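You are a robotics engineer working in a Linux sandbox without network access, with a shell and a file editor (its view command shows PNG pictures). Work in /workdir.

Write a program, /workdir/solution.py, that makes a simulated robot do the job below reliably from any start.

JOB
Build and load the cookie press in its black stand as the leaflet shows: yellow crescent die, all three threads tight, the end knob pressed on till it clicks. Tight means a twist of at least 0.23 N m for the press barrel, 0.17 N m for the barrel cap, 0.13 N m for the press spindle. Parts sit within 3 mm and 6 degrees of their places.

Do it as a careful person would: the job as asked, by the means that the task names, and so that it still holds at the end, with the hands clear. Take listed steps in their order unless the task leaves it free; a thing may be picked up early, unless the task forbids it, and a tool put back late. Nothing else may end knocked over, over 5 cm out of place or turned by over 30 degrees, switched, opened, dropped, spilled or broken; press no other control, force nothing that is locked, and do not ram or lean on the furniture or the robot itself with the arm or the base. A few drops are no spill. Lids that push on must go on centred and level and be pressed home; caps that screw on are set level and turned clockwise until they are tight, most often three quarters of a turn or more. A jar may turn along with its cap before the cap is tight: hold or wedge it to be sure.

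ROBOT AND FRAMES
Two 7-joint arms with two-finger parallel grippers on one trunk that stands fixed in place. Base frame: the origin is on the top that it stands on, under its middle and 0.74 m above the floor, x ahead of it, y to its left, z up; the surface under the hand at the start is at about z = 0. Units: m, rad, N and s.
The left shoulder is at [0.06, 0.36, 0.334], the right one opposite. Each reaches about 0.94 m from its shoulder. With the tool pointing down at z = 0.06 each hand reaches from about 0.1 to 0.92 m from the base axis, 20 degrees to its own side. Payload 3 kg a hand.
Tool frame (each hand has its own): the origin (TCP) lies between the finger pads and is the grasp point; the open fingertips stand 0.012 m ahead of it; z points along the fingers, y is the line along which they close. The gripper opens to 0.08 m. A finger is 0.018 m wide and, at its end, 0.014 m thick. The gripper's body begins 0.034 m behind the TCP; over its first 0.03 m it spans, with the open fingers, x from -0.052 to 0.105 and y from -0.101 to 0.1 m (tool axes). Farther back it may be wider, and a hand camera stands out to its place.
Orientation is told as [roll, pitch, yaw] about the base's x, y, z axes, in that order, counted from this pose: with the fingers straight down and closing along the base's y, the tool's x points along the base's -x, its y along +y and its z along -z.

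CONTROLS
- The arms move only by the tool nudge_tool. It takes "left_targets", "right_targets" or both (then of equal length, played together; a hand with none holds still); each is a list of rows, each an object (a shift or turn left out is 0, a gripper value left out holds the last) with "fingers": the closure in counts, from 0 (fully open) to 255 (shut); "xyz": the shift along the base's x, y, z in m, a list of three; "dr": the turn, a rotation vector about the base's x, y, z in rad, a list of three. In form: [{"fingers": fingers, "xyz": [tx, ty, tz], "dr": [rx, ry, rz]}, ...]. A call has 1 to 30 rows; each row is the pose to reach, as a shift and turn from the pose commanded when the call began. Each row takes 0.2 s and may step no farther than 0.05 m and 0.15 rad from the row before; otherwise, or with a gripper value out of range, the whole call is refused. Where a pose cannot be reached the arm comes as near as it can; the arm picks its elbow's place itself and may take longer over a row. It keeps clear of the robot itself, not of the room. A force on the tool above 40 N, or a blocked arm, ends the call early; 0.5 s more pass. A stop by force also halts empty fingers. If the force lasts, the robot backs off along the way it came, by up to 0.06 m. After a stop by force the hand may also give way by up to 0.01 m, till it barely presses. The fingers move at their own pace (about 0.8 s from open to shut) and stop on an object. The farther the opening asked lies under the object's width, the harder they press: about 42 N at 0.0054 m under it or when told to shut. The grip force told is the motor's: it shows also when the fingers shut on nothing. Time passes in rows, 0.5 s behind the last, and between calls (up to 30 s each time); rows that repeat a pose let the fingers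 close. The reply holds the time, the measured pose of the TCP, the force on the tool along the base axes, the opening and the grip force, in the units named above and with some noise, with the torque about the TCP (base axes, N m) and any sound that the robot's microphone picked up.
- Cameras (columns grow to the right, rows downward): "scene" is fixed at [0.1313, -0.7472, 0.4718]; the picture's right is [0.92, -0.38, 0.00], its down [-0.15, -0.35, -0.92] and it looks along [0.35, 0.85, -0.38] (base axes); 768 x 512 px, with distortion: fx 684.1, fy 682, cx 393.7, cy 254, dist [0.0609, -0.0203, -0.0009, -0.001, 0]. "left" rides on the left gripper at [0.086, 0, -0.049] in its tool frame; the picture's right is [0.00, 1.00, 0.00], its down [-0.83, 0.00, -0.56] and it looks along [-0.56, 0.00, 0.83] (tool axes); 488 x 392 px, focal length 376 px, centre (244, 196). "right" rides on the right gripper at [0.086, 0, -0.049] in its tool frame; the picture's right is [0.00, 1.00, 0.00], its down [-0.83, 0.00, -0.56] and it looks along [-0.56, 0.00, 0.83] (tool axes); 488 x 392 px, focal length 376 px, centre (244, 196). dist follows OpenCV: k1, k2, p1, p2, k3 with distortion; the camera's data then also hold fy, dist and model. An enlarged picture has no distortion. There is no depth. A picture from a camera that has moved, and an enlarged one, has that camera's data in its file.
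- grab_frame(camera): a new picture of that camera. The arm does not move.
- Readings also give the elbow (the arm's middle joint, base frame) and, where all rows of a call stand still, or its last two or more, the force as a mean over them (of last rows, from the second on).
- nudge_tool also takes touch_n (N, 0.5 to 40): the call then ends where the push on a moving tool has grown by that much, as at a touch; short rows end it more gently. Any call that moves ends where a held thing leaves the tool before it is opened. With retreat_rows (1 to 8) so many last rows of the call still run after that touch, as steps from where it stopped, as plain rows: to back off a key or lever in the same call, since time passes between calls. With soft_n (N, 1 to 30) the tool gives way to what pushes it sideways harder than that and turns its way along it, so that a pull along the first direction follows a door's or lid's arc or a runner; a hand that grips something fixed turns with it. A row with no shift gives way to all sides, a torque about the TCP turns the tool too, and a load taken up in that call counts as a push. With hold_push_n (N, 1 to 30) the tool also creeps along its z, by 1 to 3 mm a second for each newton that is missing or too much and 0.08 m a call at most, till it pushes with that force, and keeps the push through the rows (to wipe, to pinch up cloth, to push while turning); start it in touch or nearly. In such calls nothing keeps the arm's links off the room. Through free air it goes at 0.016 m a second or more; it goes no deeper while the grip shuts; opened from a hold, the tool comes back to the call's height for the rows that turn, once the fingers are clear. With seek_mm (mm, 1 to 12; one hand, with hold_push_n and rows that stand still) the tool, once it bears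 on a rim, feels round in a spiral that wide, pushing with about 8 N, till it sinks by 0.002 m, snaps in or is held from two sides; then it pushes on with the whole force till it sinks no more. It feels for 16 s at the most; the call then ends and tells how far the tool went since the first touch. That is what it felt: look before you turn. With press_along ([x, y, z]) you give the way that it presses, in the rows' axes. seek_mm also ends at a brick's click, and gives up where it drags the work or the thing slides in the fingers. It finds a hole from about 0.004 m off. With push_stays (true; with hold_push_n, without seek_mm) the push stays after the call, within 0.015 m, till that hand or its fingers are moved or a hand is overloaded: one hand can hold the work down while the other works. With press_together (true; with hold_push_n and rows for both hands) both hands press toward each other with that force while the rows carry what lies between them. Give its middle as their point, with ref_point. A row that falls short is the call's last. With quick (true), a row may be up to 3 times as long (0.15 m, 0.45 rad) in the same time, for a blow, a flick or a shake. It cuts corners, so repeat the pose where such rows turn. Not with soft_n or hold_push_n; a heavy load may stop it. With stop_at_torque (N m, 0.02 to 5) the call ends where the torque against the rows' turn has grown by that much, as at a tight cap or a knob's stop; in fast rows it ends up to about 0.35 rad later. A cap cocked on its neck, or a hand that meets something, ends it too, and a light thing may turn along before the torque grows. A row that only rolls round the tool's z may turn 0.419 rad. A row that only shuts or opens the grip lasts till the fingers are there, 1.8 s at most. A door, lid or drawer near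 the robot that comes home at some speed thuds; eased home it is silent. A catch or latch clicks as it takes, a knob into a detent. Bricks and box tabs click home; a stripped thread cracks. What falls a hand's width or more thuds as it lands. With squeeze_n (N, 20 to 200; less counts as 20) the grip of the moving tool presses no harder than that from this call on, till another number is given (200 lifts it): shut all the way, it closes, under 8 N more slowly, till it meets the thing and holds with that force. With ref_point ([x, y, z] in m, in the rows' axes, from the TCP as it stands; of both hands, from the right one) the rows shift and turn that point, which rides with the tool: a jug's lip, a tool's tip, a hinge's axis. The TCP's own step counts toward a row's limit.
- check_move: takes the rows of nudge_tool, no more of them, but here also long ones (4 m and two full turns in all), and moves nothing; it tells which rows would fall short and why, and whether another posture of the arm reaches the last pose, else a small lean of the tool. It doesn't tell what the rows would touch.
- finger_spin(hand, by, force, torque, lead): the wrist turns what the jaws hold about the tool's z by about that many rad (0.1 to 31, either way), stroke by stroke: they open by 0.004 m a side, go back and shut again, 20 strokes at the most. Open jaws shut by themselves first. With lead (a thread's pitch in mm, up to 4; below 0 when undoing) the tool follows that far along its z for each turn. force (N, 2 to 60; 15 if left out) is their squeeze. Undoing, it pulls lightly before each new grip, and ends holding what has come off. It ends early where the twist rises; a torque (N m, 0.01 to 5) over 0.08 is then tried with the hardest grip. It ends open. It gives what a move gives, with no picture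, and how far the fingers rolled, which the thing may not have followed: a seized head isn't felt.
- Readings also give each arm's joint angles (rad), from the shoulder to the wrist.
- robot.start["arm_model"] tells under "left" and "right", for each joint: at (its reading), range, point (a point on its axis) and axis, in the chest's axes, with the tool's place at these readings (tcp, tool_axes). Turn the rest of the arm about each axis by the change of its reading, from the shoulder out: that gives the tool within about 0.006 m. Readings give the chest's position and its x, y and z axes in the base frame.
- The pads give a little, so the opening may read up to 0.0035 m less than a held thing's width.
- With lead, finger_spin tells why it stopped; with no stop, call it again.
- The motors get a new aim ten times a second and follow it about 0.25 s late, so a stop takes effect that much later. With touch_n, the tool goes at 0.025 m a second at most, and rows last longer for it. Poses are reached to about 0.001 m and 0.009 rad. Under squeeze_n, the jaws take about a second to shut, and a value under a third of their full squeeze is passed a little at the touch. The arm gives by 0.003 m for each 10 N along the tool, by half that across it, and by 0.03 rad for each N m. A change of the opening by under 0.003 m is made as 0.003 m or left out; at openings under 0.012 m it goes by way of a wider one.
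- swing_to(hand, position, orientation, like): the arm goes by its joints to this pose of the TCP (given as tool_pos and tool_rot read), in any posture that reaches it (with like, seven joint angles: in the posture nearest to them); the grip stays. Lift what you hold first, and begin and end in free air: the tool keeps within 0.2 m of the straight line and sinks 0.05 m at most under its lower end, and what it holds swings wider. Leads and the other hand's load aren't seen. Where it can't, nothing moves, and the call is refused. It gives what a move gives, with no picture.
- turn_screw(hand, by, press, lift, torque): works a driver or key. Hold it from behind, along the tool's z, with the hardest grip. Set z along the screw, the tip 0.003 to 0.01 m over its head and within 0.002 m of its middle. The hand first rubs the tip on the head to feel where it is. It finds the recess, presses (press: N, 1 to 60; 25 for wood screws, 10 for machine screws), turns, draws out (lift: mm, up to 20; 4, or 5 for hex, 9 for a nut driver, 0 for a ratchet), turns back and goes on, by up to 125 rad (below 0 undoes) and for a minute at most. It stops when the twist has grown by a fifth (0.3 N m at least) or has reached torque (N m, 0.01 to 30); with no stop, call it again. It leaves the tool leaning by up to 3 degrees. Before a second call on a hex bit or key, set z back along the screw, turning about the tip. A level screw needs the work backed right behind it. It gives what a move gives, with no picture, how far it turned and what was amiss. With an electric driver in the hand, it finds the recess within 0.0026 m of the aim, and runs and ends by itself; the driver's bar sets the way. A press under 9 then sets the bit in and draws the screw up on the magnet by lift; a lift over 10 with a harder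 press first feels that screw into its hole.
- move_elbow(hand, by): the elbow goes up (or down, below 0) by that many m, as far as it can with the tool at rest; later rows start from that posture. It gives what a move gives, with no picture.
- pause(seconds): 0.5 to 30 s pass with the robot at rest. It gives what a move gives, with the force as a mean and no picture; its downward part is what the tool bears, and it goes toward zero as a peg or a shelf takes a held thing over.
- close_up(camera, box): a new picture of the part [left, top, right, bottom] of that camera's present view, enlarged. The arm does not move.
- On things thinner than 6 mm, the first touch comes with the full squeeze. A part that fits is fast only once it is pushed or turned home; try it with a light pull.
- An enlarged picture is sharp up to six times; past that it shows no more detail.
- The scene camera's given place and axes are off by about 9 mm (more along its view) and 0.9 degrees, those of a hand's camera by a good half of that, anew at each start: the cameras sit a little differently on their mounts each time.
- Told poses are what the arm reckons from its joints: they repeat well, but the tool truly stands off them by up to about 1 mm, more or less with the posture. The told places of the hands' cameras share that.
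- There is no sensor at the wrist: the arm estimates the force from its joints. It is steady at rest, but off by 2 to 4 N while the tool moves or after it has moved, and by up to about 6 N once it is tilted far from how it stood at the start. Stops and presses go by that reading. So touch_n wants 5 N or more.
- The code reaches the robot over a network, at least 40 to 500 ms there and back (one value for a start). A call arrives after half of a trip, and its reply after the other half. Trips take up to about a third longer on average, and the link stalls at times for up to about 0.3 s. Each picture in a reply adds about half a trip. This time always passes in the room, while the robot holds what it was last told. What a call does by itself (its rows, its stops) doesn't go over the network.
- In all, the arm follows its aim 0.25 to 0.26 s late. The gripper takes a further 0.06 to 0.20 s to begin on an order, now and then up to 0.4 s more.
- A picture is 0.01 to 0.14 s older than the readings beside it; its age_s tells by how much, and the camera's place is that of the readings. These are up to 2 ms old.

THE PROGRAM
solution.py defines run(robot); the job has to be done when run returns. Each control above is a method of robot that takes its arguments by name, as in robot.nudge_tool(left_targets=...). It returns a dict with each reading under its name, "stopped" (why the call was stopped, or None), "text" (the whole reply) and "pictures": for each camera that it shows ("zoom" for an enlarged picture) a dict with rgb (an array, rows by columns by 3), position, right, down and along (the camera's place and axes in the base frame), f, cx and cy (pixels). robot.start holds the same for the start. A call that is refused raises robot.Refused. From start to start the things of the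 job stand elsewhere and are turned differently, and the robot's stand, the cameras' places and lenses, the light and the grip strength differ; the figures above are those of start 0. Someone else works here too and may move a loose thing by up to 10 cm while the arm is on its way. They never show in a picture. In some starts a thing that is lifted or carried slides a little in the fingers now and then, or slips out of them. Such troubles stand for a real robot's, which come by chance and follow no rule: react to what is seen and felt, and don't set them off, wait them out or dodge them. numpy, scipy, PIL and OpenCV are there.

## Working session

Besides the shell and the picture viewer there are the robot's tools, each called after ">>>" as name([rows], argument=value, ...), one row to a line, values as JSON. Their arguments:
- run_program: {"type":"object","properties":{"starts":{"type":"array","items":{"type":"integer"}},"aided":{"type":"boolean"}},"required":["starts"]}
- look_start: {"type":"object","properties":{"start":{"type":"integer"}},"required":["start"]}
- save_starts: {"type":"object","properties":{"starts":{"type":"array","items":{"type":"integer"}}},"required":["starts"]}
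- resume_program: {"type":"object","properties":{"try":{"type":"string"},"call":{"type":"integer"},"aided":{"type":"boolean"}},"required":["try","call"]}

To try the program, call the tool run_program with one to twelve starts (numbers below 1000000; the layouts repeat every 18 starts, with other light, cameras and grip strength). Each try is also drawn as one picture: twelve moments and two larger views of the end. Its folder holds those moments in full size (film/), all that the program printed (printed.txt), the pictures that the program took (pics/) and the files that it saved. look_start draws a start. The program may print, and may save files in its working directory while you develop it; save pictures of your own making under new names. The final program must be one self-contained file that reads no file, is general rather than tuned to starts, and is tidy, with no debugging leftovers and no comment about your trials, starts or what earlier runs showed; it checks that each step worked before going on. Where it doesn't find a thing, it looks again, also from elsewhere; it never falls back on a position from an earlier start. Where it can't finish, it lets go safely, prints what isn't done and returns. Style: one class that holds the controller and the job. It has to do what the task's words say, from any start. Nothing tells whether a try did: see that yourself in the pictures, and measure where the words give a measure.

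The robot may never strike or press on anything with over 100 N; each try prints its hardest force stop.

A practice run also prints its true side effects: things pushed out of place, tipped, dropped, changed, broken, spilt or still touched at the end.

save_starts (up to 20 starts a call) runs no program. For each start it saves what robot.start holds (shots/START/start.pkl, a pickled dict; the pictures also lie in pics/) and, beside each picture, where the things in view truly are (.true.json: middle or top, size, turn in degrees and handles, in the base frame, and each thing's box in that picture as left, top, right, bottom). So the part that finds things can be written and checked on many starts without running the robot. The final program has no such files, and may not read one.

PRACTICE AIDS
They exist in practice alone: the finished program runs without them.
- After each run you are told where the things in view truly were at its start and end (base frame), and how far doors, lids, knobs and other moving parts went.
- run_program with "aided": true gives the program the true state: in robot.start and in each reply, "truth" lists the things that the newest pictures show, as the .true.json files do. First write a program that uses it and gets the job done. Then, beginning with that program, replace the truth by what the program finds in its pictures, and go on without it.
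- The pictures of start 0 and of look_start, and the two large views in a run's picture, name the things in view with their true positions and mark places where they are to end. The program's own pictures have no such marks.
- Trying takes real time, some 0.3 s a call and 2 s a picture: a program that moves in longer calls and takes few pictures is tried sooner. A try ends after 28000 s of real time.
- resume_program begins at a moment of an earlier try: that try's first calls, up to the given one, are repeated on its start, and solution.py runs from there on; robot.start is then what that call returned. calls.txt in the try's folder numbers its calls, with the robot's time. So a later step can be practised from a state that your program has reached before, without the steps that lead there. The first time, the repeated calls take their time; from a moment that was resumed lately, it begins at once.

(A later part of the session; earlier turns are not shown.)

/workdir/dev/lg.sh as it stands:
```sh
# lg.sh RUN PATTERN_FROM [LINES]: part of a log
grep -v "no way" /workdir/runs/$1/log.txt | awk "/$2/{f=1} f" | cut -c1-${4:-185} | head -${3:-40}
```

>>> run_program(starts=[112,113,118,119,120,122,123,126,127,128,139,131], aided=true)

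```text
start 112: the program ran to its end; ended at 1388 s after 443 calls; force stops 0; side effects: none; picture: runs/037_start112/film.png
truly, at the start (base frame, m): nose ring middle [0.351, 0.094, 0.016], turned 77.0 degrees; crescent die middle [0.218, 0.185, 0.018], turned -94.0 degrees; dough log middle [0.331, 0.185, 0.034], turned 25.0 degrees; press piston middle [0.248, -0.338, 0.028], turned -58.0 degrees; cross handle middle [0.324, -0.219, 0.015], turned 132.0 degrees; press barrel middle [0.31, 0.295, 0.03], turned 25.0 degrees; barrel cap middle [0.368, -0.111, 0.02], turned 138.0 degrees; press spindle middle [0.31, -0.31, 0.063], turned -90.0 degrees; end knob middle [0.174, -0.141, 0.009], turned 10.0 degrees; cookie press leaflet middle [0.544, -0.086, 0.133], turned -93.0 degrees; spindle board middle [0.27, -0.225, 0.019], turned -90.0 degrees; thumb nut middle [0.41, 0.37, 0.008], turned -90.0 degrees; die board middle [0.262, 0.182, 0.008], turned -94.0 degrees; upper bearing block middle [0.343, 0.405, 0.019], turned -90.0 degrees; dough chute middle [0.42, 0.48, 0.017], turned -90.0 degrees
truly, at the end (base frame, m): nose ring middle [0.28, -0.02, 0.016], turned 149.0 degrees; crescent die middle [0.281, -0.019, 0.011], turned -89.0 degrees; dough log middle [0.28, -0.021, 0.039], turned -6.0 degrees; cross handle middle [0.281, -0.02, 0.198], turned 135.0 degrees; press barrel middle [0.28, -0.02, 0.06], turned 70.0 degrees; barrel cap middle [0.28, -0.02, 0.112], turned 108.0 degrees; press spindle middle [0.28, -0.02, 0.16], turned -167.0 degrees; end knob middle [0.28, -0.02, 0.214], turned 70.0 degrees; plain roller middle [0.306, 0.929, 0.036], turned -90.0 degrees; dough chute middle [0.42, 0.86, 0.017], turned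 -90.0 degrees; dough roller leaflet middle [0.584, 0.67, 0.133], turned -90.0 degrees; roller rest middle [0.26, 0.935, 0.02], turned -90.0 degrees
The press is built and loaded.

start 113: the program ran to its end; ended at 1445 s after 506 calls; force stops 0; side effects: none; picture: runs/037_start113/film.png
truly, at the start (base frame, m): nose ring middle [0.407, 0.252, 0.018], turned 94.0 degrees; crescent die middle [0.273, 0.298, 0.018], turned -88.0 degrees; dough log middle [0.335, 0.321, 0.034], turned -92.0 degrees; press piston middle [0.404, -0.034, 0.028], turned 12.0 degrees; cross handle middle [0.245, -0.171, 0.015], turned 146.0 degrees; press barrel middle [0.532, 0.319, 0.025], turned 155.0 degrees; barrel cap middle [0.274, -0.266, 0.02], turned -123.0 degrees; press spindle middle [0.36, -0.21, 0.063], turned -90.0 degrees; end knob middle [0.369, 0.014, 0.009], turned 150.0 degrees; cookie press leaflet middle [0.601, 0.073, 0.133], turned -82.0 degrees; thumb nut middle [0.46, 0.47, 0.008], turned -90.0 degrees; die board middle [0.318, 0.3, 0.008], turned -88.0 degrees; flower die middle [0.276, 0.214, 0.018], turned -88.0 degrees; upper bearing block middle [0.393, 0.505, 0.019], turned -90.0 degrees; spindle board middle [0.32, -0.125, 0.019], turned -90.0 degrees; star die middle [0.269, 0.383, 0.018], turned -88.0 degrees
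truly, at the end (base frame, m): nose ring middle [0.33, 0.08, 0.016], turned 152.0 degrees; crescent die middle [0.33, 0.08, 0.011], turned -96.0 degrees; dough log middle [0.332, 0.079, 0.039], turned -123.0 degrees; press piston middle [0.331, 0.081, 0.085], turned 18.0 degrees; cross handle middle [0.33, 0.08, 0.198], turned -178.0 degrees; press barrel middle [0.33, 0.08, 0.06], turned 84.0 degrees; barrel cap middle [0.33, 0.08, 0.111], turned -150.0 degrees; press spindle middle [0.33, 0.08, 0.16], turned -119.0 degrees; end knob middle [0.33, 0.08, 0.214], turned 151.0 degrees
The press is built and loaded.

start 118: the program ran to its end; ended at 2180 s after 845 calls; force stops 10, the hardest at 52 N; side effects: none; picture: runs/037_start118/film.png
truly, at the start (base frame, m): nose ring middle [0.293, 0.18, 0.018], turned -179.0 degrees; crescent die middle [0.179, 0.214, 0.018], turned -85.0 degrees; dough log middle [0.238, 0.277, 0.034], turned 112.0 degrees; press piston middle [0.245, -0.217, 0.028], turned 119.0 degrees; cross handle middle [0.305, -0.293, 0.012], turned 92.0 degrees; press barrel middle [0.303, 0.402, 0.025], turned 65.0 degrees; barrel cap middle [0.271, -0.075, 0.023], turned 110.0 degrees; press spindle middle [0.252, -0.268, 0.063], turned -87.0 degrees; end knob middle [0.073, -0.161, 0.01], turned 88.0 degrees; cookie press leaflet middle [0.454, 0.02, 0.133], turned -95.0 degrees; die board middle [0.224, 0.218, 0.008], turned -85.0 degrees; flower die middle [0.187, 0.129, 0.018], turned -85.0 degrees; thumb nut middle [0.36, 0.42, 0.008], turned -90.0 degrees; star die middle [0.172, 0.298, 0.018], turned -85.0 degrees; upper bearing block middle [0.294, 0.457, 0.019], turned -94.0 degrees; spindle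 board middle [0.209, -0.185, 0.019], turned -87.0 degrees
truly, at the end (base frame, m): nose ring middle [0.23, 0.03, 0.016], turned -151.0 degrees; cross handle middle [0.231, 0.03, 0.198], turned 119.0 degrees; press barrel middle [0.23, 0.03, 0.06], turned 86.0 degrees; barrel cap middle [0.23, 0.03, 0.111], turned 112.0 degrees; press spindle middle [0.23, 0.03, 0.16], turned -122.0 degrees; end knob middle [0.23, 0.03, 0.214], turned -175.0 degrees; dough roller leaflet middle [0.534, 0.72, 0.133], turned -90.0 degrees; bridge bar middle [0.367, 0.72, 0.006], turned -90.0 degrees
the left hand did not get to its place: stopped in row 1 (left hand): the force on the tool passed its limit at 49 N (the readings are from after the stop); the commanded pose is now the measured one
Trying again: the left hand did not get to its place: stopped in row 2 (left hand): the force on the tool passed its limit at 40 N (the readings are from after the stop); the commanded pose is now the measured one
Trying again: the left hand did not get to its place: stopped in row 1 (left hand): the force on the tool passed its limit at 50 N (the readings are from after the stop); the commanded pose is now the measured one
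Trying again: the left hand did not get to its place: stopped in row 1 (left hand): the force on the tool passed its limit at 51 N (the readings are from after the stop); the commanded pose is now the measured one
Trying again: the left hand did not get to its place: stopped in row 1 (left hand): the force on the tool passed its limit at 48 N (the readings are from after the stop); the commanded pose is now the measured one
Trying again: the left hand did not get to its place: stopped in row 1 (left hand): the force on the tool passed its limit at 51 N (the readings are from after the stop); the commanded pose is now the measured one
Trying again: the left hand did not get to its place: stopped in row 2 (left hand): the force on the tool passed its limit at 40 N (the readings are from after the stop); the commanded pose is now the measured one
Trying again: the left hand did not get to its place: stopped in row 1 (left hand): the force on the tool passed its limit at 50 N (the readings are from after the stop); the commanded pose is now the measured one
Trying again: the left hand did not get to its place: stopped in row 1 (left hand): the force on the tool passed its limit at 44 N (the readings are from after the stop); the commanded pose is now the measured one
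Trying again: the left arm was stopped on its way: stopped (left hand): the held thing left the tool; the commanded pose is now the measured one
Trying again: the cap did not come up with the hand
Trying again: the right arm was stopped on its way: stopped (right hand): the held thing left the tool; the commanded pose is now the measured one
Trying again: the left hand did not get to its place: it fell short
Trying again: the left arm was stopped on its way: stopped (left hand): the held thing left the tool; the commanded pose is now the measured one
The press is built and loaded.

start 119: the program ran to its end; ended at 1580 s after 553 calls; force stops 0; side effects: none; picture: runs/037_start119/film.png
truly, at the start (base frame, m): nose ring middle [0.295, 0.121, 0.015], turned 173.0 degrees; crescent die middle [0.208, 0.255, 0.018], turned -86.0 degrees; dough log middle [0.393, 0.219, 0.017], turned 95.0 degrees; press piston middle [0.238, -0.052, 0.028], turned -177.0 degrees; cross handle middle [0.23, -0.219, 0.015], turned -54.0 degrees; press barrel middle [0.387, 0.387, 0.025], turned 23.0 degrees; barrel cap middle [0.35, -0.111, 0.023], turned 115.0 degrees; press spindle middle [0.31, -0.26, 0.063], turned -90.0 degrees; end knob middle [0.236, -0.335, 0.009], turned -119.0 degrees; cookie press leaflet middle [0.56, 0.023, 0.133], turned -95.0 degrees; spindle board middle [0.27, -0.175, 0.019], turned -90.0 degrees; thumb nut middle [0.41, 0.42, 0.008], turned -90.0 degrees; flower die middle [0.214, 0.17, 0.018], turned -86.0 degrees; die board middle [0.253, 0.258, 0.008], turned -86.0 degrees
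truly, at the end (base frame, m): nose ring middle [0.28, 0.03, 0.016], turned 149.0 degrees; crescent die middle [0.28, 0.03, 0.011], turned -80.0 degrees; dough log middle [0.281, 0.03, 0.039], turned -39.0 degrees; press piston middle [0.281, 0.03, 0.085], turned 178.0 degrees; cross handle middle [0.28, 0.03, 0.198], turned -13.0 degrees; press barrel middle [0.28, 0.03, 0.06], turned 138.0 degrees; barrel cap middle [0.28, 0.03, 0.111], turned 97.0 degrees; press spindle middle [0.28, 0.03, 0.16], turned -132.0 degrees; end knob middle [0.28, 0.03, 0.214], turned 87.0 degrees; dough roller leaflet middle [0.584, 0.72, 0.133], turned -90.0 degrees
The press is built and loaded.

start 120: the program ran to its end; ended at 1522 s after 530 calls; force stops 0; side effects: none; picture: runs/037_start120/film.png
truly, at the start (base frame, m): nose ring middle [0.316, 0.129, 0.018], turned 178.0 degrees; crescent die middle [0.21, 0.247, 0.018], turned -94.0 degrees; dough log middle [0.274, 0.359, 0.034], turned 73.0 degrees; press piston middle [0.209, -0.161, 0.028], turned -72.0 degrees; cross handle middle [0.229, -0.263, 0.015], turned -92.0 degrees; press barrel middle [0.34, 0.347, 0.033], turned 95.0 degrees; barrel cap middle [0.295, -0.068, 0.023], turned 95.0 degrees; press spindle middle [0.321, -0.276, 0.063], turned -89.0 degrees; end knob middle [0.362, -0.286, 0.017], turned -112.0 degrees; cookie press leaflet middle [0.528, 0.149, 0.133], turned -83.0 degrees; thumb nut middle [0.41, 0.42, 0.008], turned -90.0 degrees; spindle board middle [0.279, -0.192, 0.019], turned -89.0 degrees; die board middle [0.255, 0.245, 0.008], turned -94.0 degrees
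truly, at the end (base frame, m): nose ring middle [0.28, 0.03, 0.016], turned -149.0 degrees; crescent die middle [0.28, 0.03, 0.011], turned -97.0 degrees; dough log middle [0.281, 0.028, 0.039], turned 152.0 degrees; cross handle middle [0.28, 0.03, 0.198], turned -58.0 degrees; press barrel middle [0.28, 0.03, 0.06], turned 158.0 degrees; barrel cap middle [0.28, 0.03, 0.111], turned 88.0 degrees; press spindle middle [0.28, 0.03, 0.16], turned -119.0 degrees; end knob middle [0.28, 0.03, 0.214], turned -120.0 degrees; dough roller leaflet middle [0.584, 0.72, 0.133], turned -90.0 degrees
Trying again: the barrel is no longer where it was
Trying again: the fingers missed the barrel
The press is built and loaded.

start 122: the program ran to its end; ended at 1428 s after 482 calls; force stops 0; side effects: none; picture: runs/037_start122/film.png
truly, at the start (base frame, m): nose ring middle [0.322, 0.207, 0.018], turned -86.0 degrees; crescent die middle [0.215, 0.326, 0.018], turned -89.0 degrees; dough log middle [0.315, 0.341, 0.034], turned -166.0 degrees; press piston middle [0.366, -0.105, 0.025], turned 170.0 degrees; cross handle middle [0.251, -0.134, 0.015], turned 87.0 degrees; press barrel middle [0.344, 0.47, 0.025], turned 63.0 degrees; barrel cap middle [0.367, 0.038, 0.02], turned -77.0 degrees; press spindle middle [0.31, -0.16, 0.063], turned -90.0 degrees; end knob middle [0.283, -0.211, 0.012], turned 169.0 degrees; cookie press leaflet middle [0.562, 0.148, 0.133], turned -91.0 degrees; die board middle [0.26, 0.327, 0.008], turned -89.0 degrees; spindle board middle [0.27, -0.075, 0.019], turned -90.0 degrees; thumb nut middle [0.41, 0.52, 0.008], turned -90.0 degrees; star die middle [0.214, 0.411, 0.018], turned -89.0 degrees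; upper bearing block middle [0.343, 0.555, 0.019], turned -90.0 degrees; middle bearing block middle [0.275, 0.555, 0.021], turned -90.0 degrees
truly, at the end (base frame, m): nose ring middle [0.28, 0.13, 0.016], turned -31.0 degrees; crescent die middle [0.28, 0.13, 0.011], turned -49.0 degrees; dough log middle [0.28, 0.129, 0.039], turned -166.0 degrees; press piston middle [0.28, 0.13, 0.085], turned 177.0 degrees; cross handle middle [0.281, 0.129, 0.198], turned 177.0 degrees; press barrel middle [0.28, 0.13, 0.06], turned 37.0 degrees; barrel cap middle [0.28, 0.13, 0.111], turned -56.0 degrees; press spindle middle [0.28, 0.13, 0.16], turned -123.0 degrees; end knob middle [0.28, 0.13, 0.214], turned -166.0 degrees; dough roller leaflet middle [0.584, 0.82, 0.133], turned -90.0 degrees
The press is built and loaded.

start 123: the program ran to its end; ended at 1528 s after 559 calls; force stops 0; side effects: none; picture: runs/037_start123/film.png
truly, at the start (base frame, m): nose ring middle [0.36, 0.172, 0.016], turned -33.0 degrees; crescent die middle [0.225, 0.285, 0.018], turned -90.0 degrees; dough log middle [0.31, 0.285, 0.034], turned -90.0 degrees; press piston middle [0.172, -0.093, 0.024], turned -130.0 degrees; cross handle middle [0.231, -0.261, 0.015], turned 112.0 degrees; press barrel middle [0.32, 0.423, 0.031], turned 120.0 degrees; barrel cap middle [0.338, -0.014, 0.022], turned 2.0 degrees; press spindle middle [0.314, -0.217, 0.063], turned -89.0 degrees; end knob middle [0.298, -0.169, 0.017], turned -74.0 degrees; cookie press leaflet middle [0.518, 0.184, 0.133], turned -89.0 degrees; spindle board middle [0.272, -0.133, 0.019], turned -89.0 degrees; thumb nut middle [0.41, 0.47, 0.008], turned -90.0 degrees; die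 board middle [0.27, 0.285, 0.008], turned -90.0 degrees; upper bearing block middle [0.343, 0.505, 0.019], turned -90.0 degrees
truly, at the end (base frame, m): nose ring middle [0.28, 0.08, 0.016], turned 89.0 degrees; crescent die middle [0.279, 0.079, 0.011], turned -90.0 degrees; dough log middle [0.279, 0.079, 0.039], turned -111.0 degrees; press piston middle [0.279, 0.079, 0.085], turned -171.0 degrees; cross handle middle [0.28, 0.079, 0.198], turned -34.0 degrees; press barrel middle [0.28, 0.08, 0.06], turned -15.0 degrees; barrel cap middle [0.28, 0.08, 0.111], turned 4.0 degrees; press spindle middle [0.28, 0.08, 0.16], turned -155.0 degrees; end knob middle [0.28, 0.08, 0.214], turned -69.0 degrees; dough roller leaflet middle [0.584, 0.77, 0.133], turned -90.0 degrees; bridge bar middle [0.417, 0.77, 0.006], turned -90.0 degrees
Trying again: the right arm was stopped on its way: stopped (right hand): the held thing left the tool; the commanded pose is now the measured one
The press is built and loaded.

start 126: the program ran to its end; ended at 1602 s after 586 calls; force stops 0; side effects: none; picture: runs/037_start126/film.png
truly, at the start (base frame, m): nose ring middle [0.386, 0.198, 0.017], turned -91.0 degrees; crescent die middle [0.236, 0.268, 0.018], turned -80.0 degrees; dough log middle [0.337, 0.276, 0.034], turned -172.0 degrees; press piston middle [0.286, 0.015, 0.024], turned -31.0 degrees; cross handle middle [0.224, -0.14, 0.012], turned -108.0 degrees; press barrel middle [0.327, 0.362, 0.033], turned -59.0 degrees; barrel cap middle [0.362, -0.007, 0.023], turned 114.0 degrees; press spindle middle [0.36, -0.21, 0.063], turned -90.0 degrees; end knob middle [0.415, -0.22, 0.012], turned -83.0 degrees; cookie press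 leaflet middle [0.574, 0.05, 0.133], turned -81.0 degrees; die board middle [0.281, 0.276, 0.008], turned -80.0 degrees; flower die middle [0.251, 0.184, 0.018], turned -80.0 degrees; thumb nut middle [0.46, 0.47, 0.008], turned -90.0 degrees; spindle board middle [0.32, -0.125, 0.019], turned -90.0 degrees; star die middle [0.222, 0.352, 0.018], turned -80.0 degrees; upper bearing block middle [0.393, 0.505, 0.019], turned -90.0 degrees
truly, at the end (base frame, m): nose ring middle [0.33, 0.08, 0.016], turned -29.0 degrees; crescent die middle [0.33, 0.079, 0.011], turned -97.0 degrees; dough log middle [0.329, 0.077, 0.039], turned 163.0 degrees; press piston middle [0.33, 0.08, 0.085], turned -3.0 degrees; cross handle middle [0.33, 0.08, 0.198], turned -21.0 degrees; press barrel middle [0.33, 0.08, 0.06], turned -86.0 degrees; barrel cap middle [0.33, 0.08, 0.112], turned 112.0 degrees; press spindle middle [0.33, 0.08, 0.16], turned -140.0 degrees; end knob middle [0.33, 0.08, 0.214], turned -88.0 degrees
Trying again: the left arm finds no way aside
Trying again: the dough is no longer where it was
The press is built and loaded.

start 127: the program ran to its end; ended at 1645 s after 523 calls; force stops 0; side effects: none; picture: runs/037_start127/film.png
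truly, at the start (base frame, m): nose ring middle [0.37, 0.082, 0.018], turned -31.0 degrees; crescent die middle [0.245, 0.173, 0.018], turned -92.0 degrees; dough log middle [0.343, 0.176, 0.034], turned -114.0 degrees; press piston middle [0.222, -0.125, 0.025], turned 129.0 degrees; cross handle middle [0.266, -0.263, 0.015], turned -151.0 degrees; press barrel middle [0.38, 0.365, 0.025], turned -135.0 degrees; barrel cap middle [0.38, -0.113, 0.023], turned -38.0 degrees; press spindle middle [0.36, -0.31, 0.063], turned -90.0 degrees; end knob middle [0.453, -0.227, 0.009], turned -61.0 degrees; cookie press leaflet middle [0.582, -0.031, 0.133], turned -96.0 degrees; spindle board middle [0.32, -0.225, 0.019], turned -90.0 degrees; thumb nut middle [0.46, 0.37, 0.008], turned -90.0 degrees; die board middle [0.29, 0.172, 0.008], turned -92.0 degrees; flower die middle [0.242, 0.088, 0.018], turned -92.0 degrees; upper bearing block middle [0.393, 0.405, 0.019], turned -90.0 degrees; star die middle [0.248, 0.258, 0.018], turned -92.0 degrees
truly, at the end (base frame, m): nose ring middle [0.33, -0.02, 0.016], turned -30.0 degrees; crescent die middle [0.329, -0.02, 0.011], turned -34.0 degrees; dough log middle [0.329, -0.019, 0.039], turned -137.0 degrees; press piston middle [0.33, -0.02, 0.085], turned -151.0 degrees; cross handle middle [0.33, -0.02, 0.198], turned -130.0 degrees; press barrel middle [0.33, -0.02, 0.06], turned 98.0 degrees; barrel cap middle [0.33, -0.02, 0.112], turned -40.0 degrees; press spindle middle [0.33, -0.02, 0.16], turned -130.0 degrees; end knob middle [0.33, -0.02, 0.214], turned 149.0 degrees
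The press is built and loaded.

start 128: the program ran to its end; ended at 1627 s after 658 calls; force stops 1, the hardest at 42 N; side effects: none; picture: runs/037_start128/film.png
truly, at the start (base frame, m): nose ring middle [0.381, 0.237, 0.018], turned 143.0 degrees; crescent die middle [0.243, 0.293, 0.018], turned -74.0 degrees; dough log middle [0.3, 0.331, 0.034], turned 92.0 degrees; press piston middle [0.308, -0.245, 0.028], turned -141.0 degrees; cross handle middle [0.237, -0.067, 0.013], turned 37.0 degrees; press barrel middle [0.337, 0.416, 0.031], turned -52.0 degrees; barrel cap middle [0.417, -0.071, 0.023], turned 107.0 degrees; press spindle middle [0.377, -0.219, 0.063], turned -88.0 degrees; end knob middle [0.313, -0.136, 0.017], turned -68.0 degrees; thumb nut middle [0.46, 0.47, 0.008], turned -90.0 degrees; cookie press leaflet middle [0.599, 0.027, 0.133], turned -87.0 degrees; upper bearing block middle [0.393, 0.505, 0.019], turned -90.0 degrees; spindle board middle [0.335, -0.135, 0.019], turned -88.0 degrees; die board middle [0.287, 0.306, 0.008], turned -74.0 degrees; dough chute middle [0.47, 0.58, 0.017], turned -90.0 degrees; flower die middle [0.267, 0.211, 0.018], turned -74.0 degrees
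truly, at the end (base frame, m): nose ring middle [0.33, 0.08, 0.016], turned -90.0 degrees; crescent die middle [0.33, 0.079, 0.011], turned -18.0 degrees; dough log middle [0.328, 0.081, 0.039], turned 73.0 degrees; press piston middle [0.329, 0.081, 0.085], turned -115.0 degrees; cross handle middle [0.237, -0.067, 0.013], turned 37.0 degrees; press barrel middle [0.33, 0.08, 0.06], turned -128.0 degrees; barrel cap middle [0.33, 0.08, 0.111], turned 98.0 degrees; press spindle middle [0.422, 0.141, 0.01], turned -23.0 degrees; end knob middle [0.313, -0.136, 0.017], turned -68.0 degrees
Trying again: the left arm was stopped on its way: stopped (left hand): the held thing left the tool; the commanded pose is now the measured one
Trying again: the barrel did not come up with the hand
Trying again: the barrel did not come up with the hand
Trying again: the barrel did not come up with the hand
Trying again: the left hand did not get to its place: stopped in row 1 (left hand): the force on the tool passed its limit at 42 N (the readings are from after the stop); the commanded pose is now the measured one
Trying again: there is no room to put the spindle down
Trying again: there is no room to put the spindle down
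Trying again: there is no room to put the spindle down
Trying again: there is no room to put the spindle down
Trying again: there is no room to put the spindle down
Trying again: there is no room to put the spindle down
Trying again: there is no room to put the spindle down
Trying again: there is no room to put the spindle down
Trying again: there is no room to put the spindle down
Trying again: there is no room to put the spindle down
Trying again: there is no room to put the spindle down
Trying again: there is no room to put the spindle down
Trying again: there is no room to put the spindle down
Trying again: there is no room to put the spindle down
Trying again: there is no room to put the spindle down
Trying again: there is no room to put the spindle down
Trying again: there is no room to put the spindle down
Trying again: there is no room to put the spindle down
Trying again: there is no room to put the spindle down
Not done: spindle, handle, knob (the spindle could not be fitted)

start 139: the program ran to its end; ended at 1655 s after 634 calls; force stops 0; side effects: none; picture: runs/037_start139/film.png
truly, at the start (base frame, m): nose ring middle [0.387, 0.268, 0.015], turned -154.0 degrees; crescent die middle [0.233, 0.342, 0.018], turned -84.0 degrees; dough log middle [0.415, 0.361, 0.017], turned 94.0 degrees; press piston middle [0.247, -0.028, 0.028], turned -19.0 degrees; cross handle middle [0.31, -0.107, 0.015], turned -7.0 degrees; press barrel middle [0.296, 0.463, 0.033], turned -166.0 degrees; barrel cap middle [0.352, 0.064, 0.022], turned -61.0 degrees; press spindle middle [0.36, -0.16, 0.063], turned -90.0 degrees; end knob middle [0.369, -0.215, 0.009], turned 92.0 degrees; cookie press leaflet middle [0.589, 0.16, 0.133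], turned -81.0 degrees; die board middle [0.278, 0.347, 0.008], turned -84.0 degrees; flower die middle [0.242, 0.258, 0.018], turned -84.0 degrees; thumb nut middle [0.46, 0.52, 0.008], turned -90.0 degrees; star die middle [0.224, 0.427, 0.018], turned -84.0 degrees; upper bearing block middle [0.393, 0.555, 0.019], turned -90.0 degrees; spindle board middle [0.32, -0.075, 0.019], turned -90.0 degrees
truly, at the end (base frame, m): nose ring middle [0.33, 0.13, 0.016], turned -91.0 degrees; crescent die middle [0.331, 0.13, 0.011], turned 6.0 degrees; dough log middle [0.328, 0.129, 0.039], turned 62.0 degrees; press piston middle [0.329, 0.13, 0.085], turned 15.0 degrees; cross handle middle [0.33, 0.13, 0.198], turned -21.0 degrees; press barrel middle [0.33, 0.13, 0.06], turned 75.0 degrees; barrel cap middle [0.33, 0.13, 0.112], turned -65.0 degrees; press spindle middle [0.33, 0.13, 0.16], turned -142.0 degrees; end knob middle [0.33, 0.13, 0.214], turned 136.0 degrees
The press is built and loaded.

start 131: the program ran to its end; ended at 1496 s after 502 calls; force stops 0; side effects: none; picture: runs/037_start131/film.png
truly, at the start (base frame, m): nose ring middle [0.407, 0.252, 0.018], turned 94.0 degrees; crescent die middle [0.273, 0.298, 0.018], turned -88.0 degrees; dough log middle [0.335, 0.321, 0.034], turned -92.0 degrees; press piston middle [0.404, -0.034, 0.028], turned 12.0 degrees; cross handle middle [0.245, -0.171, 0.015], turned 146.0 degrees; press barrel middle [0.532, 0.319, 0.025], turned 155.0 degrees; barrel cap middle [0.274, -0.266, 0.02], turned -123.0 degrees; press spindle middle [0.36, -0.21, 0.063], turned -90.0 degrees; end knob middle [0.369, 0.014, 0.009], turned 150.0 degrees; spindle board middle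 [0.32, -0.125, 0.019], turned -90.0 degrees; cookie press leaflet middle [0.601, 0.072, 0.133], turned -82.0 degrees; thumb nut middle [0.46, 0.47, 0.008], turned -90.0 degrees; die board middle [0.318, 0.3, 0.008], turned -88.0 degrees; upper bearing block middle [0.393, 0.505, 0.019], turned -90.0 degrees; flower die middle [0.276, 0.213, 0.018], turned -88.0 degrees; star die middle [0.269, 0.383, 0.018], turned -88.0 degrees
truly, at the end (base frame, m): nose ring middle [0.33, 0.08, 0.016], turned 151.0 degrees; crescent die middle [0.329, 0.081, 0.011], turned -48.0 degrees; dough log middle [0.331, 0.08, 0.039], turned -110.0 degrees; press piston middle [0.33, 0.08, 0.085], turned -3.0 degrees; cross handle middle [0.33, 0.08, 0.198], turned 174.0 degrees; press barrel middle [0.33, 0.08, 0.06], turned 53.0 degrees; barrel cap middle [0.33, 0.08, 0.111], turned -146.0 degrees; press spindle middle [0.33, 0.08, 0.16], turned -126.0 degrees; end knob middle [0.33, 0.08, 0.214], turned 151.0 degrees
The press is built and loaded.
```

```bash
cd /workdir; ls runs | tail -20; wc -l dev/src/*.py; bash dev/lg.sh 037_start128 "study spindle" 40 260
```

```text
036_start114
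036_start115
036_start116
036_start117
036_start121
036_start124
036_start125
036_start129
037_start112
037_start113
037_start118
037_start119
037_start120
037_start122
037_start123
037_start126
037_start127
037_start128
037_start131
037_start139
   28 dev/src/00_head.py
   63 dev/src/05_const.py
  205 dev/src/10_geom.py
  275 dev/src/20_motion.py
  111 dev/src/30_vision.py
   98 dev/src/35_fit.py
  183 dev/src/40_map.py
  110 dev/src/50_look.py
  325 dev/src/60_grasp.py
  189 dev/src/70_job.py
 1587 total
 610 1558 study spindle mid [ 0.3775 -0.2197  0.0623] t0.0 y-27.6 true [0.377, -0.219, 0.063] t0 y-88.0 share 0.62 (7s)
 612 1571 approach left tool [0.3775 -0.2197 0.0933 t0.0 y47.4] grip [0.0 0.0 85.0 | 0.0 0.0 -105.0] direct True 
 623 1582 glide left goal [0.3774 -0.2191 0.1530 t0.1 y47.4] at [0.3779 -0.2190 0.1332 t0.1 y47.4] ft hand): the held thing left the tool; the commanded pose is now the  F[-1.7, -0.5, -3.9] 
 625 1584 pick open 0.0072 force 27.1 grip [-0.3 0.0 84.7 | -0.1 -0.0 -104.9] 
 631 1590 check_grip [-0.3 0.0 84.7 | -0.1 -0.0 -104.9] mid [0.3303 0.0796 0.1936] true [0.33, 0.071, 0.167] t10 y-58.0 share 0.39 
 632 1591 glide left goal [0.3301 0.0800 0.2167 t0.1 y75.0] at [0.3319 0.0796 0.2240 t0.5 y74.9] ft hand): the force on the tool passed its limit at 42 N (the readings F[-3.6, 0.6, -0.7] 
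   !!! Trying again: the left hand did not get to its place: stopped in row 1 (left hand): the force on the tool passed its limit at 42 N (the readings are from after the stop); the commanded pose is now the measured one 
   !!! Trying again: there is no room to put the spindle down 
   !!! Trying again: there is no room to put the spindle down 
   !!! Trying again: there is no room to put the spindle down 
   !!! Trying again: there is no room to put the spindle down 
   !!! Trying again: there is no room to put the spindle down 
   !!! Trying again: there is no room to put the spindle down 
   !!! Trying again: there is no room to put the spindle down 
   !!! Trying again: there is no room to put the spindle down 
   !!! Trying again: there is no room to put the spindle down 
   !!! Trying again: there is no room to put the spindle down 
   !!! Trying again: there is no room to put the spindle down 
   !!! Trying again: there is no room to put the spindle down 
   !!! Trying again: there is no room to put the spindle down 
   !!! Trying again: there is no room to put the spindle down 
   !!! Trying again: there is no room to put the spindle down 
   !!! Trying again: there is no room to put the spindle down 
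   !!! Trying again: there is no room to put the spindle down 
   !!! Trying again: there is no room to put the spindle down 
   !!! Trying again: there is no room to put the spindle down 
   !!! Not done: spindle, handle, knob (the spindle could not be fitted) Traceback (most recent call last):
  File "solution.py", line 1579, in run
    self.mount_part(name)
    ~~~~~~~~~~~~~~~^^^^^^
  File "solution.py", line 1572, in mount_part
    raise LookupError(f'the {name} could not be fitted')
LookupError: the spindle could not be fitted

 654 1619 glide left goal [0.3315 0.0789 0.0848 t0.5 y74.9] at [0.3319 0.0794 0.2243 t0.6 y75.0] touch F[-2.1, -0.9, 0.8] 
 655 1621 call heard: thud / stops so far: 1, the hardest at 42 N 
```

```bash
cd /workdir; cat dev/src/20_motion.py
```

```text
class CookiePress:
    """The controller of both arms, and the job."""

    def __init__(self, robot):
        self.robot = robot
        self.now = robot.start
        self.chest = np.array(robot.start['chest position'])
        self.arm = {hand: {key: np.array(value, float) for key, value in model.items()}
                    for hand, model in robot.start['arm_model'].items()}
        for arm in self.arm.values():
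            arm['range'][5, 0] = .25  # folded farther, the hand would come too near the forearm
        self.offsets = {hand: np.zeros(7) for hand in SIDE}  # how far the joints truly stand off their readings
        self.mount = {hand: np.eye(4) for hand in SIDE}  # corrections of the cameras' told poses on the hands
        self.fixtures = [(TRUNK, np.eye(4))] + [(ARM_BASE, frame((*arm['point'][0, :2], 0)))
                                                for arm in self.arm.values()]
        self.wall = max(.54, *(self.tool(hand)[0, 3] for hand in SIDE)) + .07  # no hand goes farther ahead
        self.white = None  # each camera's colour cast
        self.stand = None
        self.leaflets = []  # the poses of their feet
        self.background = None  # what the table's first map shows besides the parts
        self.clutter = None  # for each cell of the map and each height, how far off the nearest clutter is
        self.spots = []  # free, level places
        self.where = {}  # the pose of each part that stands somewhere
        self.done = []  # the parts that are home
        self.held = None  # the hand that holds a part, the part's name and its pose in the tool
        self.width = None  # that of the held part between the fingers
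        self.fastened = False  # whether the part in work was felt to tighten or heard to click
        self.tried = []  # the tool's poses as it took, pushed or put down that part
        self.refused = []  # the hands and postures that the robot would not swing to while at that part
        self.trail = {hand: [] for hand in SIDE}  # the postures from which each arm has swung
        self.misses = 0  # how many grasps in a row ran into something
        self.surveys = 0  # how often the table has been looked over

    # Readings and plain moves

    def call(self, control, **arguments):
        self.now = getattr(self.robot, control)(**arguments)
        return self.now

    def joints(self, hand):
        return np.array(self.now[hand + '_joint angles'])

    def tool(self, hand):
        turn = Rotation.from_euler('xyz', self.now[hand + '_tool_rot']).as_rotvec()
        return self.correction(hand, self.joints(hand)[None])[0] @ frame(self.now[hand + '_tool_pos'], turn) @ DOWN

    def glide(self, hand, goal, step=.015, **options):
        """Moves the tool straight to a pose. Returns why it was stopped, if it was."""
        start = self.tool(hand)
        shift, turn = goal[:3, 3] - start[:3, 3], turn_between(start, goal)
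        count = int(np.clip(max(np.linalg.norm(shift) / step, np.linalg.norm(turn) / .1) + 1, 1, 30))
        rows = [{'xyz': list(shift * part), 'dr': list(turn * part)}
                for part in np.arange(1, count + 1) / count]
        return self.call('nudge_tool', **{hand + '_targets': rows}, **options)['stopped']

    def settle(self, hand, goal):
        """Moves the tool through free air to a pose, and takes up what it falls short by."""
        for _ in range(3):
            stopped = self.glide(hand, goal)
            tool = self.tool(hand)
            miss = max(np.linalg.norm((goal - tool)[:3, 3]), .08 * np.linalg.norm(turn_between(tool, goal)))
            if stopped or miss < .0008:
                break
        if stopped or miss > .003:
            raise RuntimeError(f'the {hand} hand did not get to its place: {stopped or "it fell short"}')

    def open_to(self, hand, opening, **options):
        counts = int(round(255 * (1 - np.clip(opening / FULL_OPENING, 0, 1))))
        self.call('nudge_tool', **{hand + '_targets': [{'fingers': counts}] * 3}, **options)

    # Kinematics and free space

    def forward(self, hand, joints):
        """The tool's poses, and the points and axes of the joints, for rows of joint angles."""
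        arm = self.arm[hand]
        link = np.tile(frame(self.chest), (len(joints), 1, 1))
        points, axes = [], []
        for angles, point, axis in zip((joints + self.offsets[hand] - arm['at']).T, arm['point'], arm['axis']):
            points.append(placed(link, point[None])[:, 0])
            axes.append(link[:, :3, :3] @ axis)
            link[:, :3, :3] = link[:, :3, :3] @ Rotation.from_rotvec(np.outer(angles, axis)).as_matrix()
            link[:, :3, 3] = points[-1] - link[:, :3, :3] @ point
        tool = frame(arm['tcp'], Rotation.from_matrix(arm['tool_axes'].T).as_rotvec())
        return link @ tool, np.stack(points, 1), np.stack(axes, 1)

    def reckoned(self, hand, joints):
        """The tool's poses as the arm itself reckons them from rows of joint angles."""
        return self.forward(hand, joints - self.offsets[hand])[0]

    def correction(self, hand, joints):
        """What takes the poses that an arm tells to the true ones."""
        return self.forward(hand, joints)[0] @ np.linalg.inv(self.reckoned(hand, joints))

    def inverse(self, hand, goals, joints, ease=.3):
        """Joint angles for tool poses, from first guesses, and a cost: inf where out of reach.

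        With some ease, the elbow gives way to keep the joints off their stops.
        """
        (low, high), first = self.arm[hand]['range'].T, joints
        for left in range(40, -1, -1):
            tools, points, axes = self.forward(hand, joints)
            miss = np.c_[goals[:, :3, 3] - tools[:, :3, 3], .3 * turn_between(tools, goals)]
            rates = np.concatenate([np.cross(axes, tools[:, None, :3, 3] - points), .3 * axes], 2)
            grade = rates.swapaxes(1, 2) @ rates
            outward = (2 * joints - low - high) / (high - low)
            drift = -ease * (outward ** 7 + (joints - first) * [0, 0, .3, 0, 0, 0, 0]) * (left > 8)
            wanted = miss - np.einsum('nji,nj->ni', rates, drift)
            step = drift + (rates @ np.linalg.solve(grade + 3e-4 * np.eye(6), wanted[..., None]))[..., 0]
            step /= np.maximum(1, np.abs(step).max(1, keepdims=True) / .4)
            joints = np.clip(joints + step, low + .04, high - .04)
        slack = np.minimum(joints - low, high - joints)
        stiffest = np.sqrt(np.abs(np.linalg.eigvalsh(grade)[:, 0]))
        cost = (np.maximum(0, 1 - slack / .45).sum(1) * 3 + np.maximum(0, 1 - stiffest / .07) * 6
                + .4 * np.abs(joints[:, 2]) + .3 * np.abs(joints[:, 4]))
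        return joints, np.where(np.linalg.norm(miss, axis=1) < .001, cost, np.inf)

    def gap(self, points, without=()):
        """How far points are from the nearest thing, leaving out the parts named."""
        bodies = self.fixtures + [(PARTS[name]['solid'], pose) for name, pose in self.where.items()
                                  if name not in without]
        gaps = [distance(prisms, pose, points) for prisms, pose in bodies]
        gaps += [points[..., 2], self.wall - points[..., 0]]
        if self.clutter is None:  # nothing is known of the table yet, so keep well above it
            gaps.append(points[..., 2] - np.clip(points[..., 0] - .26, .13, .28))
        else:
            cells = np.clip(np.int32((points - GRID_CORNER)[..., :2] / CELL + .5), 0, np.array(GRID) - 1)
            gaps.append(joint_distance(self.clutter[cells[..., 0], cells[..., 1]], points[..., 2:] - TOPS).min(-1))
        return np.min(gaps, axis=0)

    def balls(self, hand):
        """The balls that cover a hand as it is now, with what it holds."""
        balls = hand_balls(self.now[hand + '_opening'])
        if self.held and self.held[0] == hand:
            balls = np.r_[balls, part_balls(*self.held[1:])]
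        return balls

    def hand_gap(self, tools, balls, without=()):
        return (self.gap(placed(tools, balls[:, :3]), without) - balls[:, 3]).min(-1)

    def arm_balls(self, hand, joints):
        """The middles of the balls that cover an arm, for rows of joint angles."""
        tools, points, axes = self.forward(hand, joints)
        shoulder, elbow, wrist = points[:, 1:2], points[:, 3:4], points[:, 4:5]
        return np.concatenate([shoulder + np.array([[-.07], [0], [.07]]) * axes[:, 1:2], (shoulder + elbow) / 2,
                               elbow + np.array([[0], [.2], [.4], [.55], [.75], [1]]) * (wrist - elbow),
                               wrist + .07 * axes[:, 5:6], placed(tools, np.array([[0, 0, -.215], [0, 0, -.07]]))], 1)

    def arm_gap(self, hand, joints, parked=True):
        """How much room the forearm and wrist have from the nearest thing, and the arm from the other arm."""
        other, = set(SIDE) - {hand}
        ours, radii = self.arm_balls(hand, joints)[:, 4:], ARM_RADII[4:]
        theirs = self.arm_balls(other, (PARKED if parked else self.joints(other))[None])
        apart = np.linalg.norm(ours[:, :, None] - theirs, axis=-1) - radii[:, None] - ARM_RADII
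        return np.minimum((self.gap(ours) - radii)[:, :-1].min(1), apart.min((1, 2)))

    def postures(self, hand, goals):
        """The best free posture for each tool pose, and its cost: inf where there is none."""
        goals, now, arm = np.array(goals), self.joints(hand), self.arm[hand]
        guesses = [now] + [[-.7 * elbow, .8, elbow, 2, -.8 * elbow, 1, roll]
                           for elbow in (-1.3, -.4, .4, 1.3) for roll in (-2.4, .8)]
        count, seeds = len(guesses), np.tile(guesses, (len(goals), 1, 1))
        wrists = placed(goals, np.array([[0, 0, -.2]]))[:, 0] - arm['point'][0]
        seeds[:, 1:, 0] += (np.arctan2(wrists[:, 1], wrists[:, 0]) * arm['axis'][0, 2])[:, None]
        joints, cost = self.inverse(hand, np.repeat(goals, count, 0), seeds.reshape(-1, 7))
        cost += np.abs(joints - now) @ [.4, .4, .3, .3, .3, .3, .15]
        room = self.arm_gap(hand, joints)
        cost += np.where(room < .01, np.inf, 150 * np.maximum(.03 - room, 0))
        balls = self.arm_balls(hand, joints)
        folded = np.linalg.norm(balls[:, 9:10] - balls[:, :4], axis=2).min(1)  # from the wrist to its own shoulder
        cost += 200 * np.maximum(.215 - folded, 0)
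        for _, posture in filter(lambda refusal: refusal[0] == hand, self.refused):
            cost += 4 * (np.abs(joints - posture)[:, :4].max(1) < .3)
        best = cost.reshape(-1, count).argmin(1) + count * np.arange(len(goals))
        return joints[best], cost[best]

    def waypoints(self, hand, ends):
        """Postures that may lie on a way between two others: near those, high over the table, or passed lately."""
        tools = self.forward(hand, ends)[0]
        shifts = [(0, 0, .04), (0, 0, .09), (0, 0, .16), (0, 0, .26), (-.07, 0, .06), (.07, 0, .16)]
        near, strain = self.inverse(hand, np.concatenate([frame(shift) @ tools for shift in shifts]),
                                    np.tile(ends, (len(shifts), 1)), ease=0)
        high, cost = self.postures(hand, [frame((.33, y * SIDE[hand], .38)) @ spin(yaw) @ DOWN
                                          for y in (-.15, .05, .3) for yaw in (-1, 1)])
        return [*near[np.isfinite(strain)], *high[np.isfinite(cost)], *self.trail[hand][-8:]]

    def route(self, hand, goal):
        """Postures between which the joints can go straight, from now to a goal; None if blocked."""
        def room(path):
            """The room to spare in each posture, and where over the table the hand's balls are."""
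            poses = self.forward(hand, path)[0]
            return (np.minimum(self.hand_gap(poses, balls) - .012, self.arm_gap(hand, path, parked=False)),
                    placed(poses, balls[::7, :3])[..., :2])

        def free(start, end):
            spare, places = room(np.linspace(start, end, int(np.abs(end - start).max() / .025) + 4))
            away = np.linalg.norm(places[:, None] - at_ends, axis=-1).max(-1)
            as_tight = room_at_ends - .001 + .3 * np.maximum(away - .05, 0)  # only near an end that is tight itself
            return (spare >= np.minimum(as_tight.min(1), 0)).all()

        ends, balls = np.array([self.joints(hand), goal]), self.balls(hand)
        nodes, (room_at_ends, at_ends) = np.array([*ends, *self.waypoints(hand, ends)]), room(ends)
        apart = np.linalg.norm(nodes[:, None] - nodes, axis=2) + .5 * (1 - np.eye(len(nodes)))
        ways, unreached = [(0, 0, [0])], set(range(len(nodes)))
        while ways:
            _, length, way = heapq.heappop(ways)
            if way[-1] in unreached and (way == [0] or free(*nodes[way[-2:]])):
                if way[-1] == 1:
                    return nodes[way[1:]]
                unreached.remove(way[-1])
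                for node in unreached:
                    farther = length + apart[way[-1], node]
                    heapq.heappush(ways, (farther + apart[node, 1], farther, way + [node]))
        return None

    def swing(self, hand, joints):
        """Goes straight in the joints to a posture, in as many hops as keep the tool near a line."""
        path = np.linspace(self.joints(hand), joints, 11)
        tools = self.reckoned(hand, path)
        places = tools[:, :3, 3]
        strays = np.linalg.norm(places - np.linspace(places[0], places[-1], 11), axis=1).max()
        if strays > .15 or min(places[0, 2], places[-1, 2]) - places[:, 2].min() > .03:
            self.swing(hand, path[5])
            return self.swing(hand, joints)
        angles = Rotation.from_matrix((tools[-1] @ DOWN)[:3, :3]).as_euler('xyz')
        stopped = self.call('swing_to', hand=hand, position=list(places[-1]), orientation=list(angles),
                            like=list(joints))['stopped']
        self.trail[hand].append(path[0])
        if stopped:
            raise RuntimeError(f'the {hand} arm was stopped on its way: {stopped}')

    def travel(self, hand, joints):
        """Takes an arm through free air to a posture. Tells whether there was a way."""
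        way = self.route(hand, joints)
        if way is None:
            return False
        try:
            for posture in way:
                self.swing(hand, posture)
        except self.robot.Refused:
            self.refused.append((hand, joints))
            return False
        return True

    def withdraw(self, hand):
        """Takes a hand 6 cm back along its fingers, or with a load straight up; the other way if that is blocked."""
        tool, balls = self.tool(hand), hand_balls(self.now[hand + '_opening'])
        ways = [[tool @ rise(-far), rise(far) @ tool] for far in (.015, .03, .06)]
        room = self.hand_gap(np.array(ways), balls).min(0) - min(self.hand_gap(tool, balls), 0)
        way = int(bool(self.held))
        if room[way] < -.001:
            way = np.argmax(room)
        if room[way] > -.003 and 'left the tool' in (self.glide(hand, ways[-1][way], step=.008) or ''):
            self.glide(hand, ways[-1][way], step=.008)  # with a light grip, that may be a false alarm

    def park(self, hand):
        """Takes an arm up and out to its own side, unless it is there."""
        if np.abs(self.joints(hand) - PARKED).max() > .25 and not self.travel(hand, PARKED):
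            raise RuntimeError(f'the {hand} arm finds no way aside')

    def reach(self, goals, extra=0, hands=tuple(SIDE), again=True):
        """Takes a hand to the cheapest tool pose that it can get to. Returns the hand and the pose's index, or None."""
        choices, refusals = [], len(self.refused)
        for hand in hands:
            free = np.flatnonzero(self.hand_gap(np.array(goals), self.balls(hand)) > .006)
            if len(free):
                joints, cost = self.postures(hand, np.array(goals)[free])
                choices += zip(cost + np.broadcast_to(extra, len(goals))[free], itertools.repeat(hand), free, joints)
        for cost, hand, index, joints in sorted(choices, key=lambda choice: choice[0])[:8]:
            if np.isfinite(cost):
                self.park(*set(SIDE) - {hand})
                if self.travel(hand, joints):
                    return hand, index
        return self.reach(goals, extra, hands, again=False) if again and len(self.refused) > refusals else None
```

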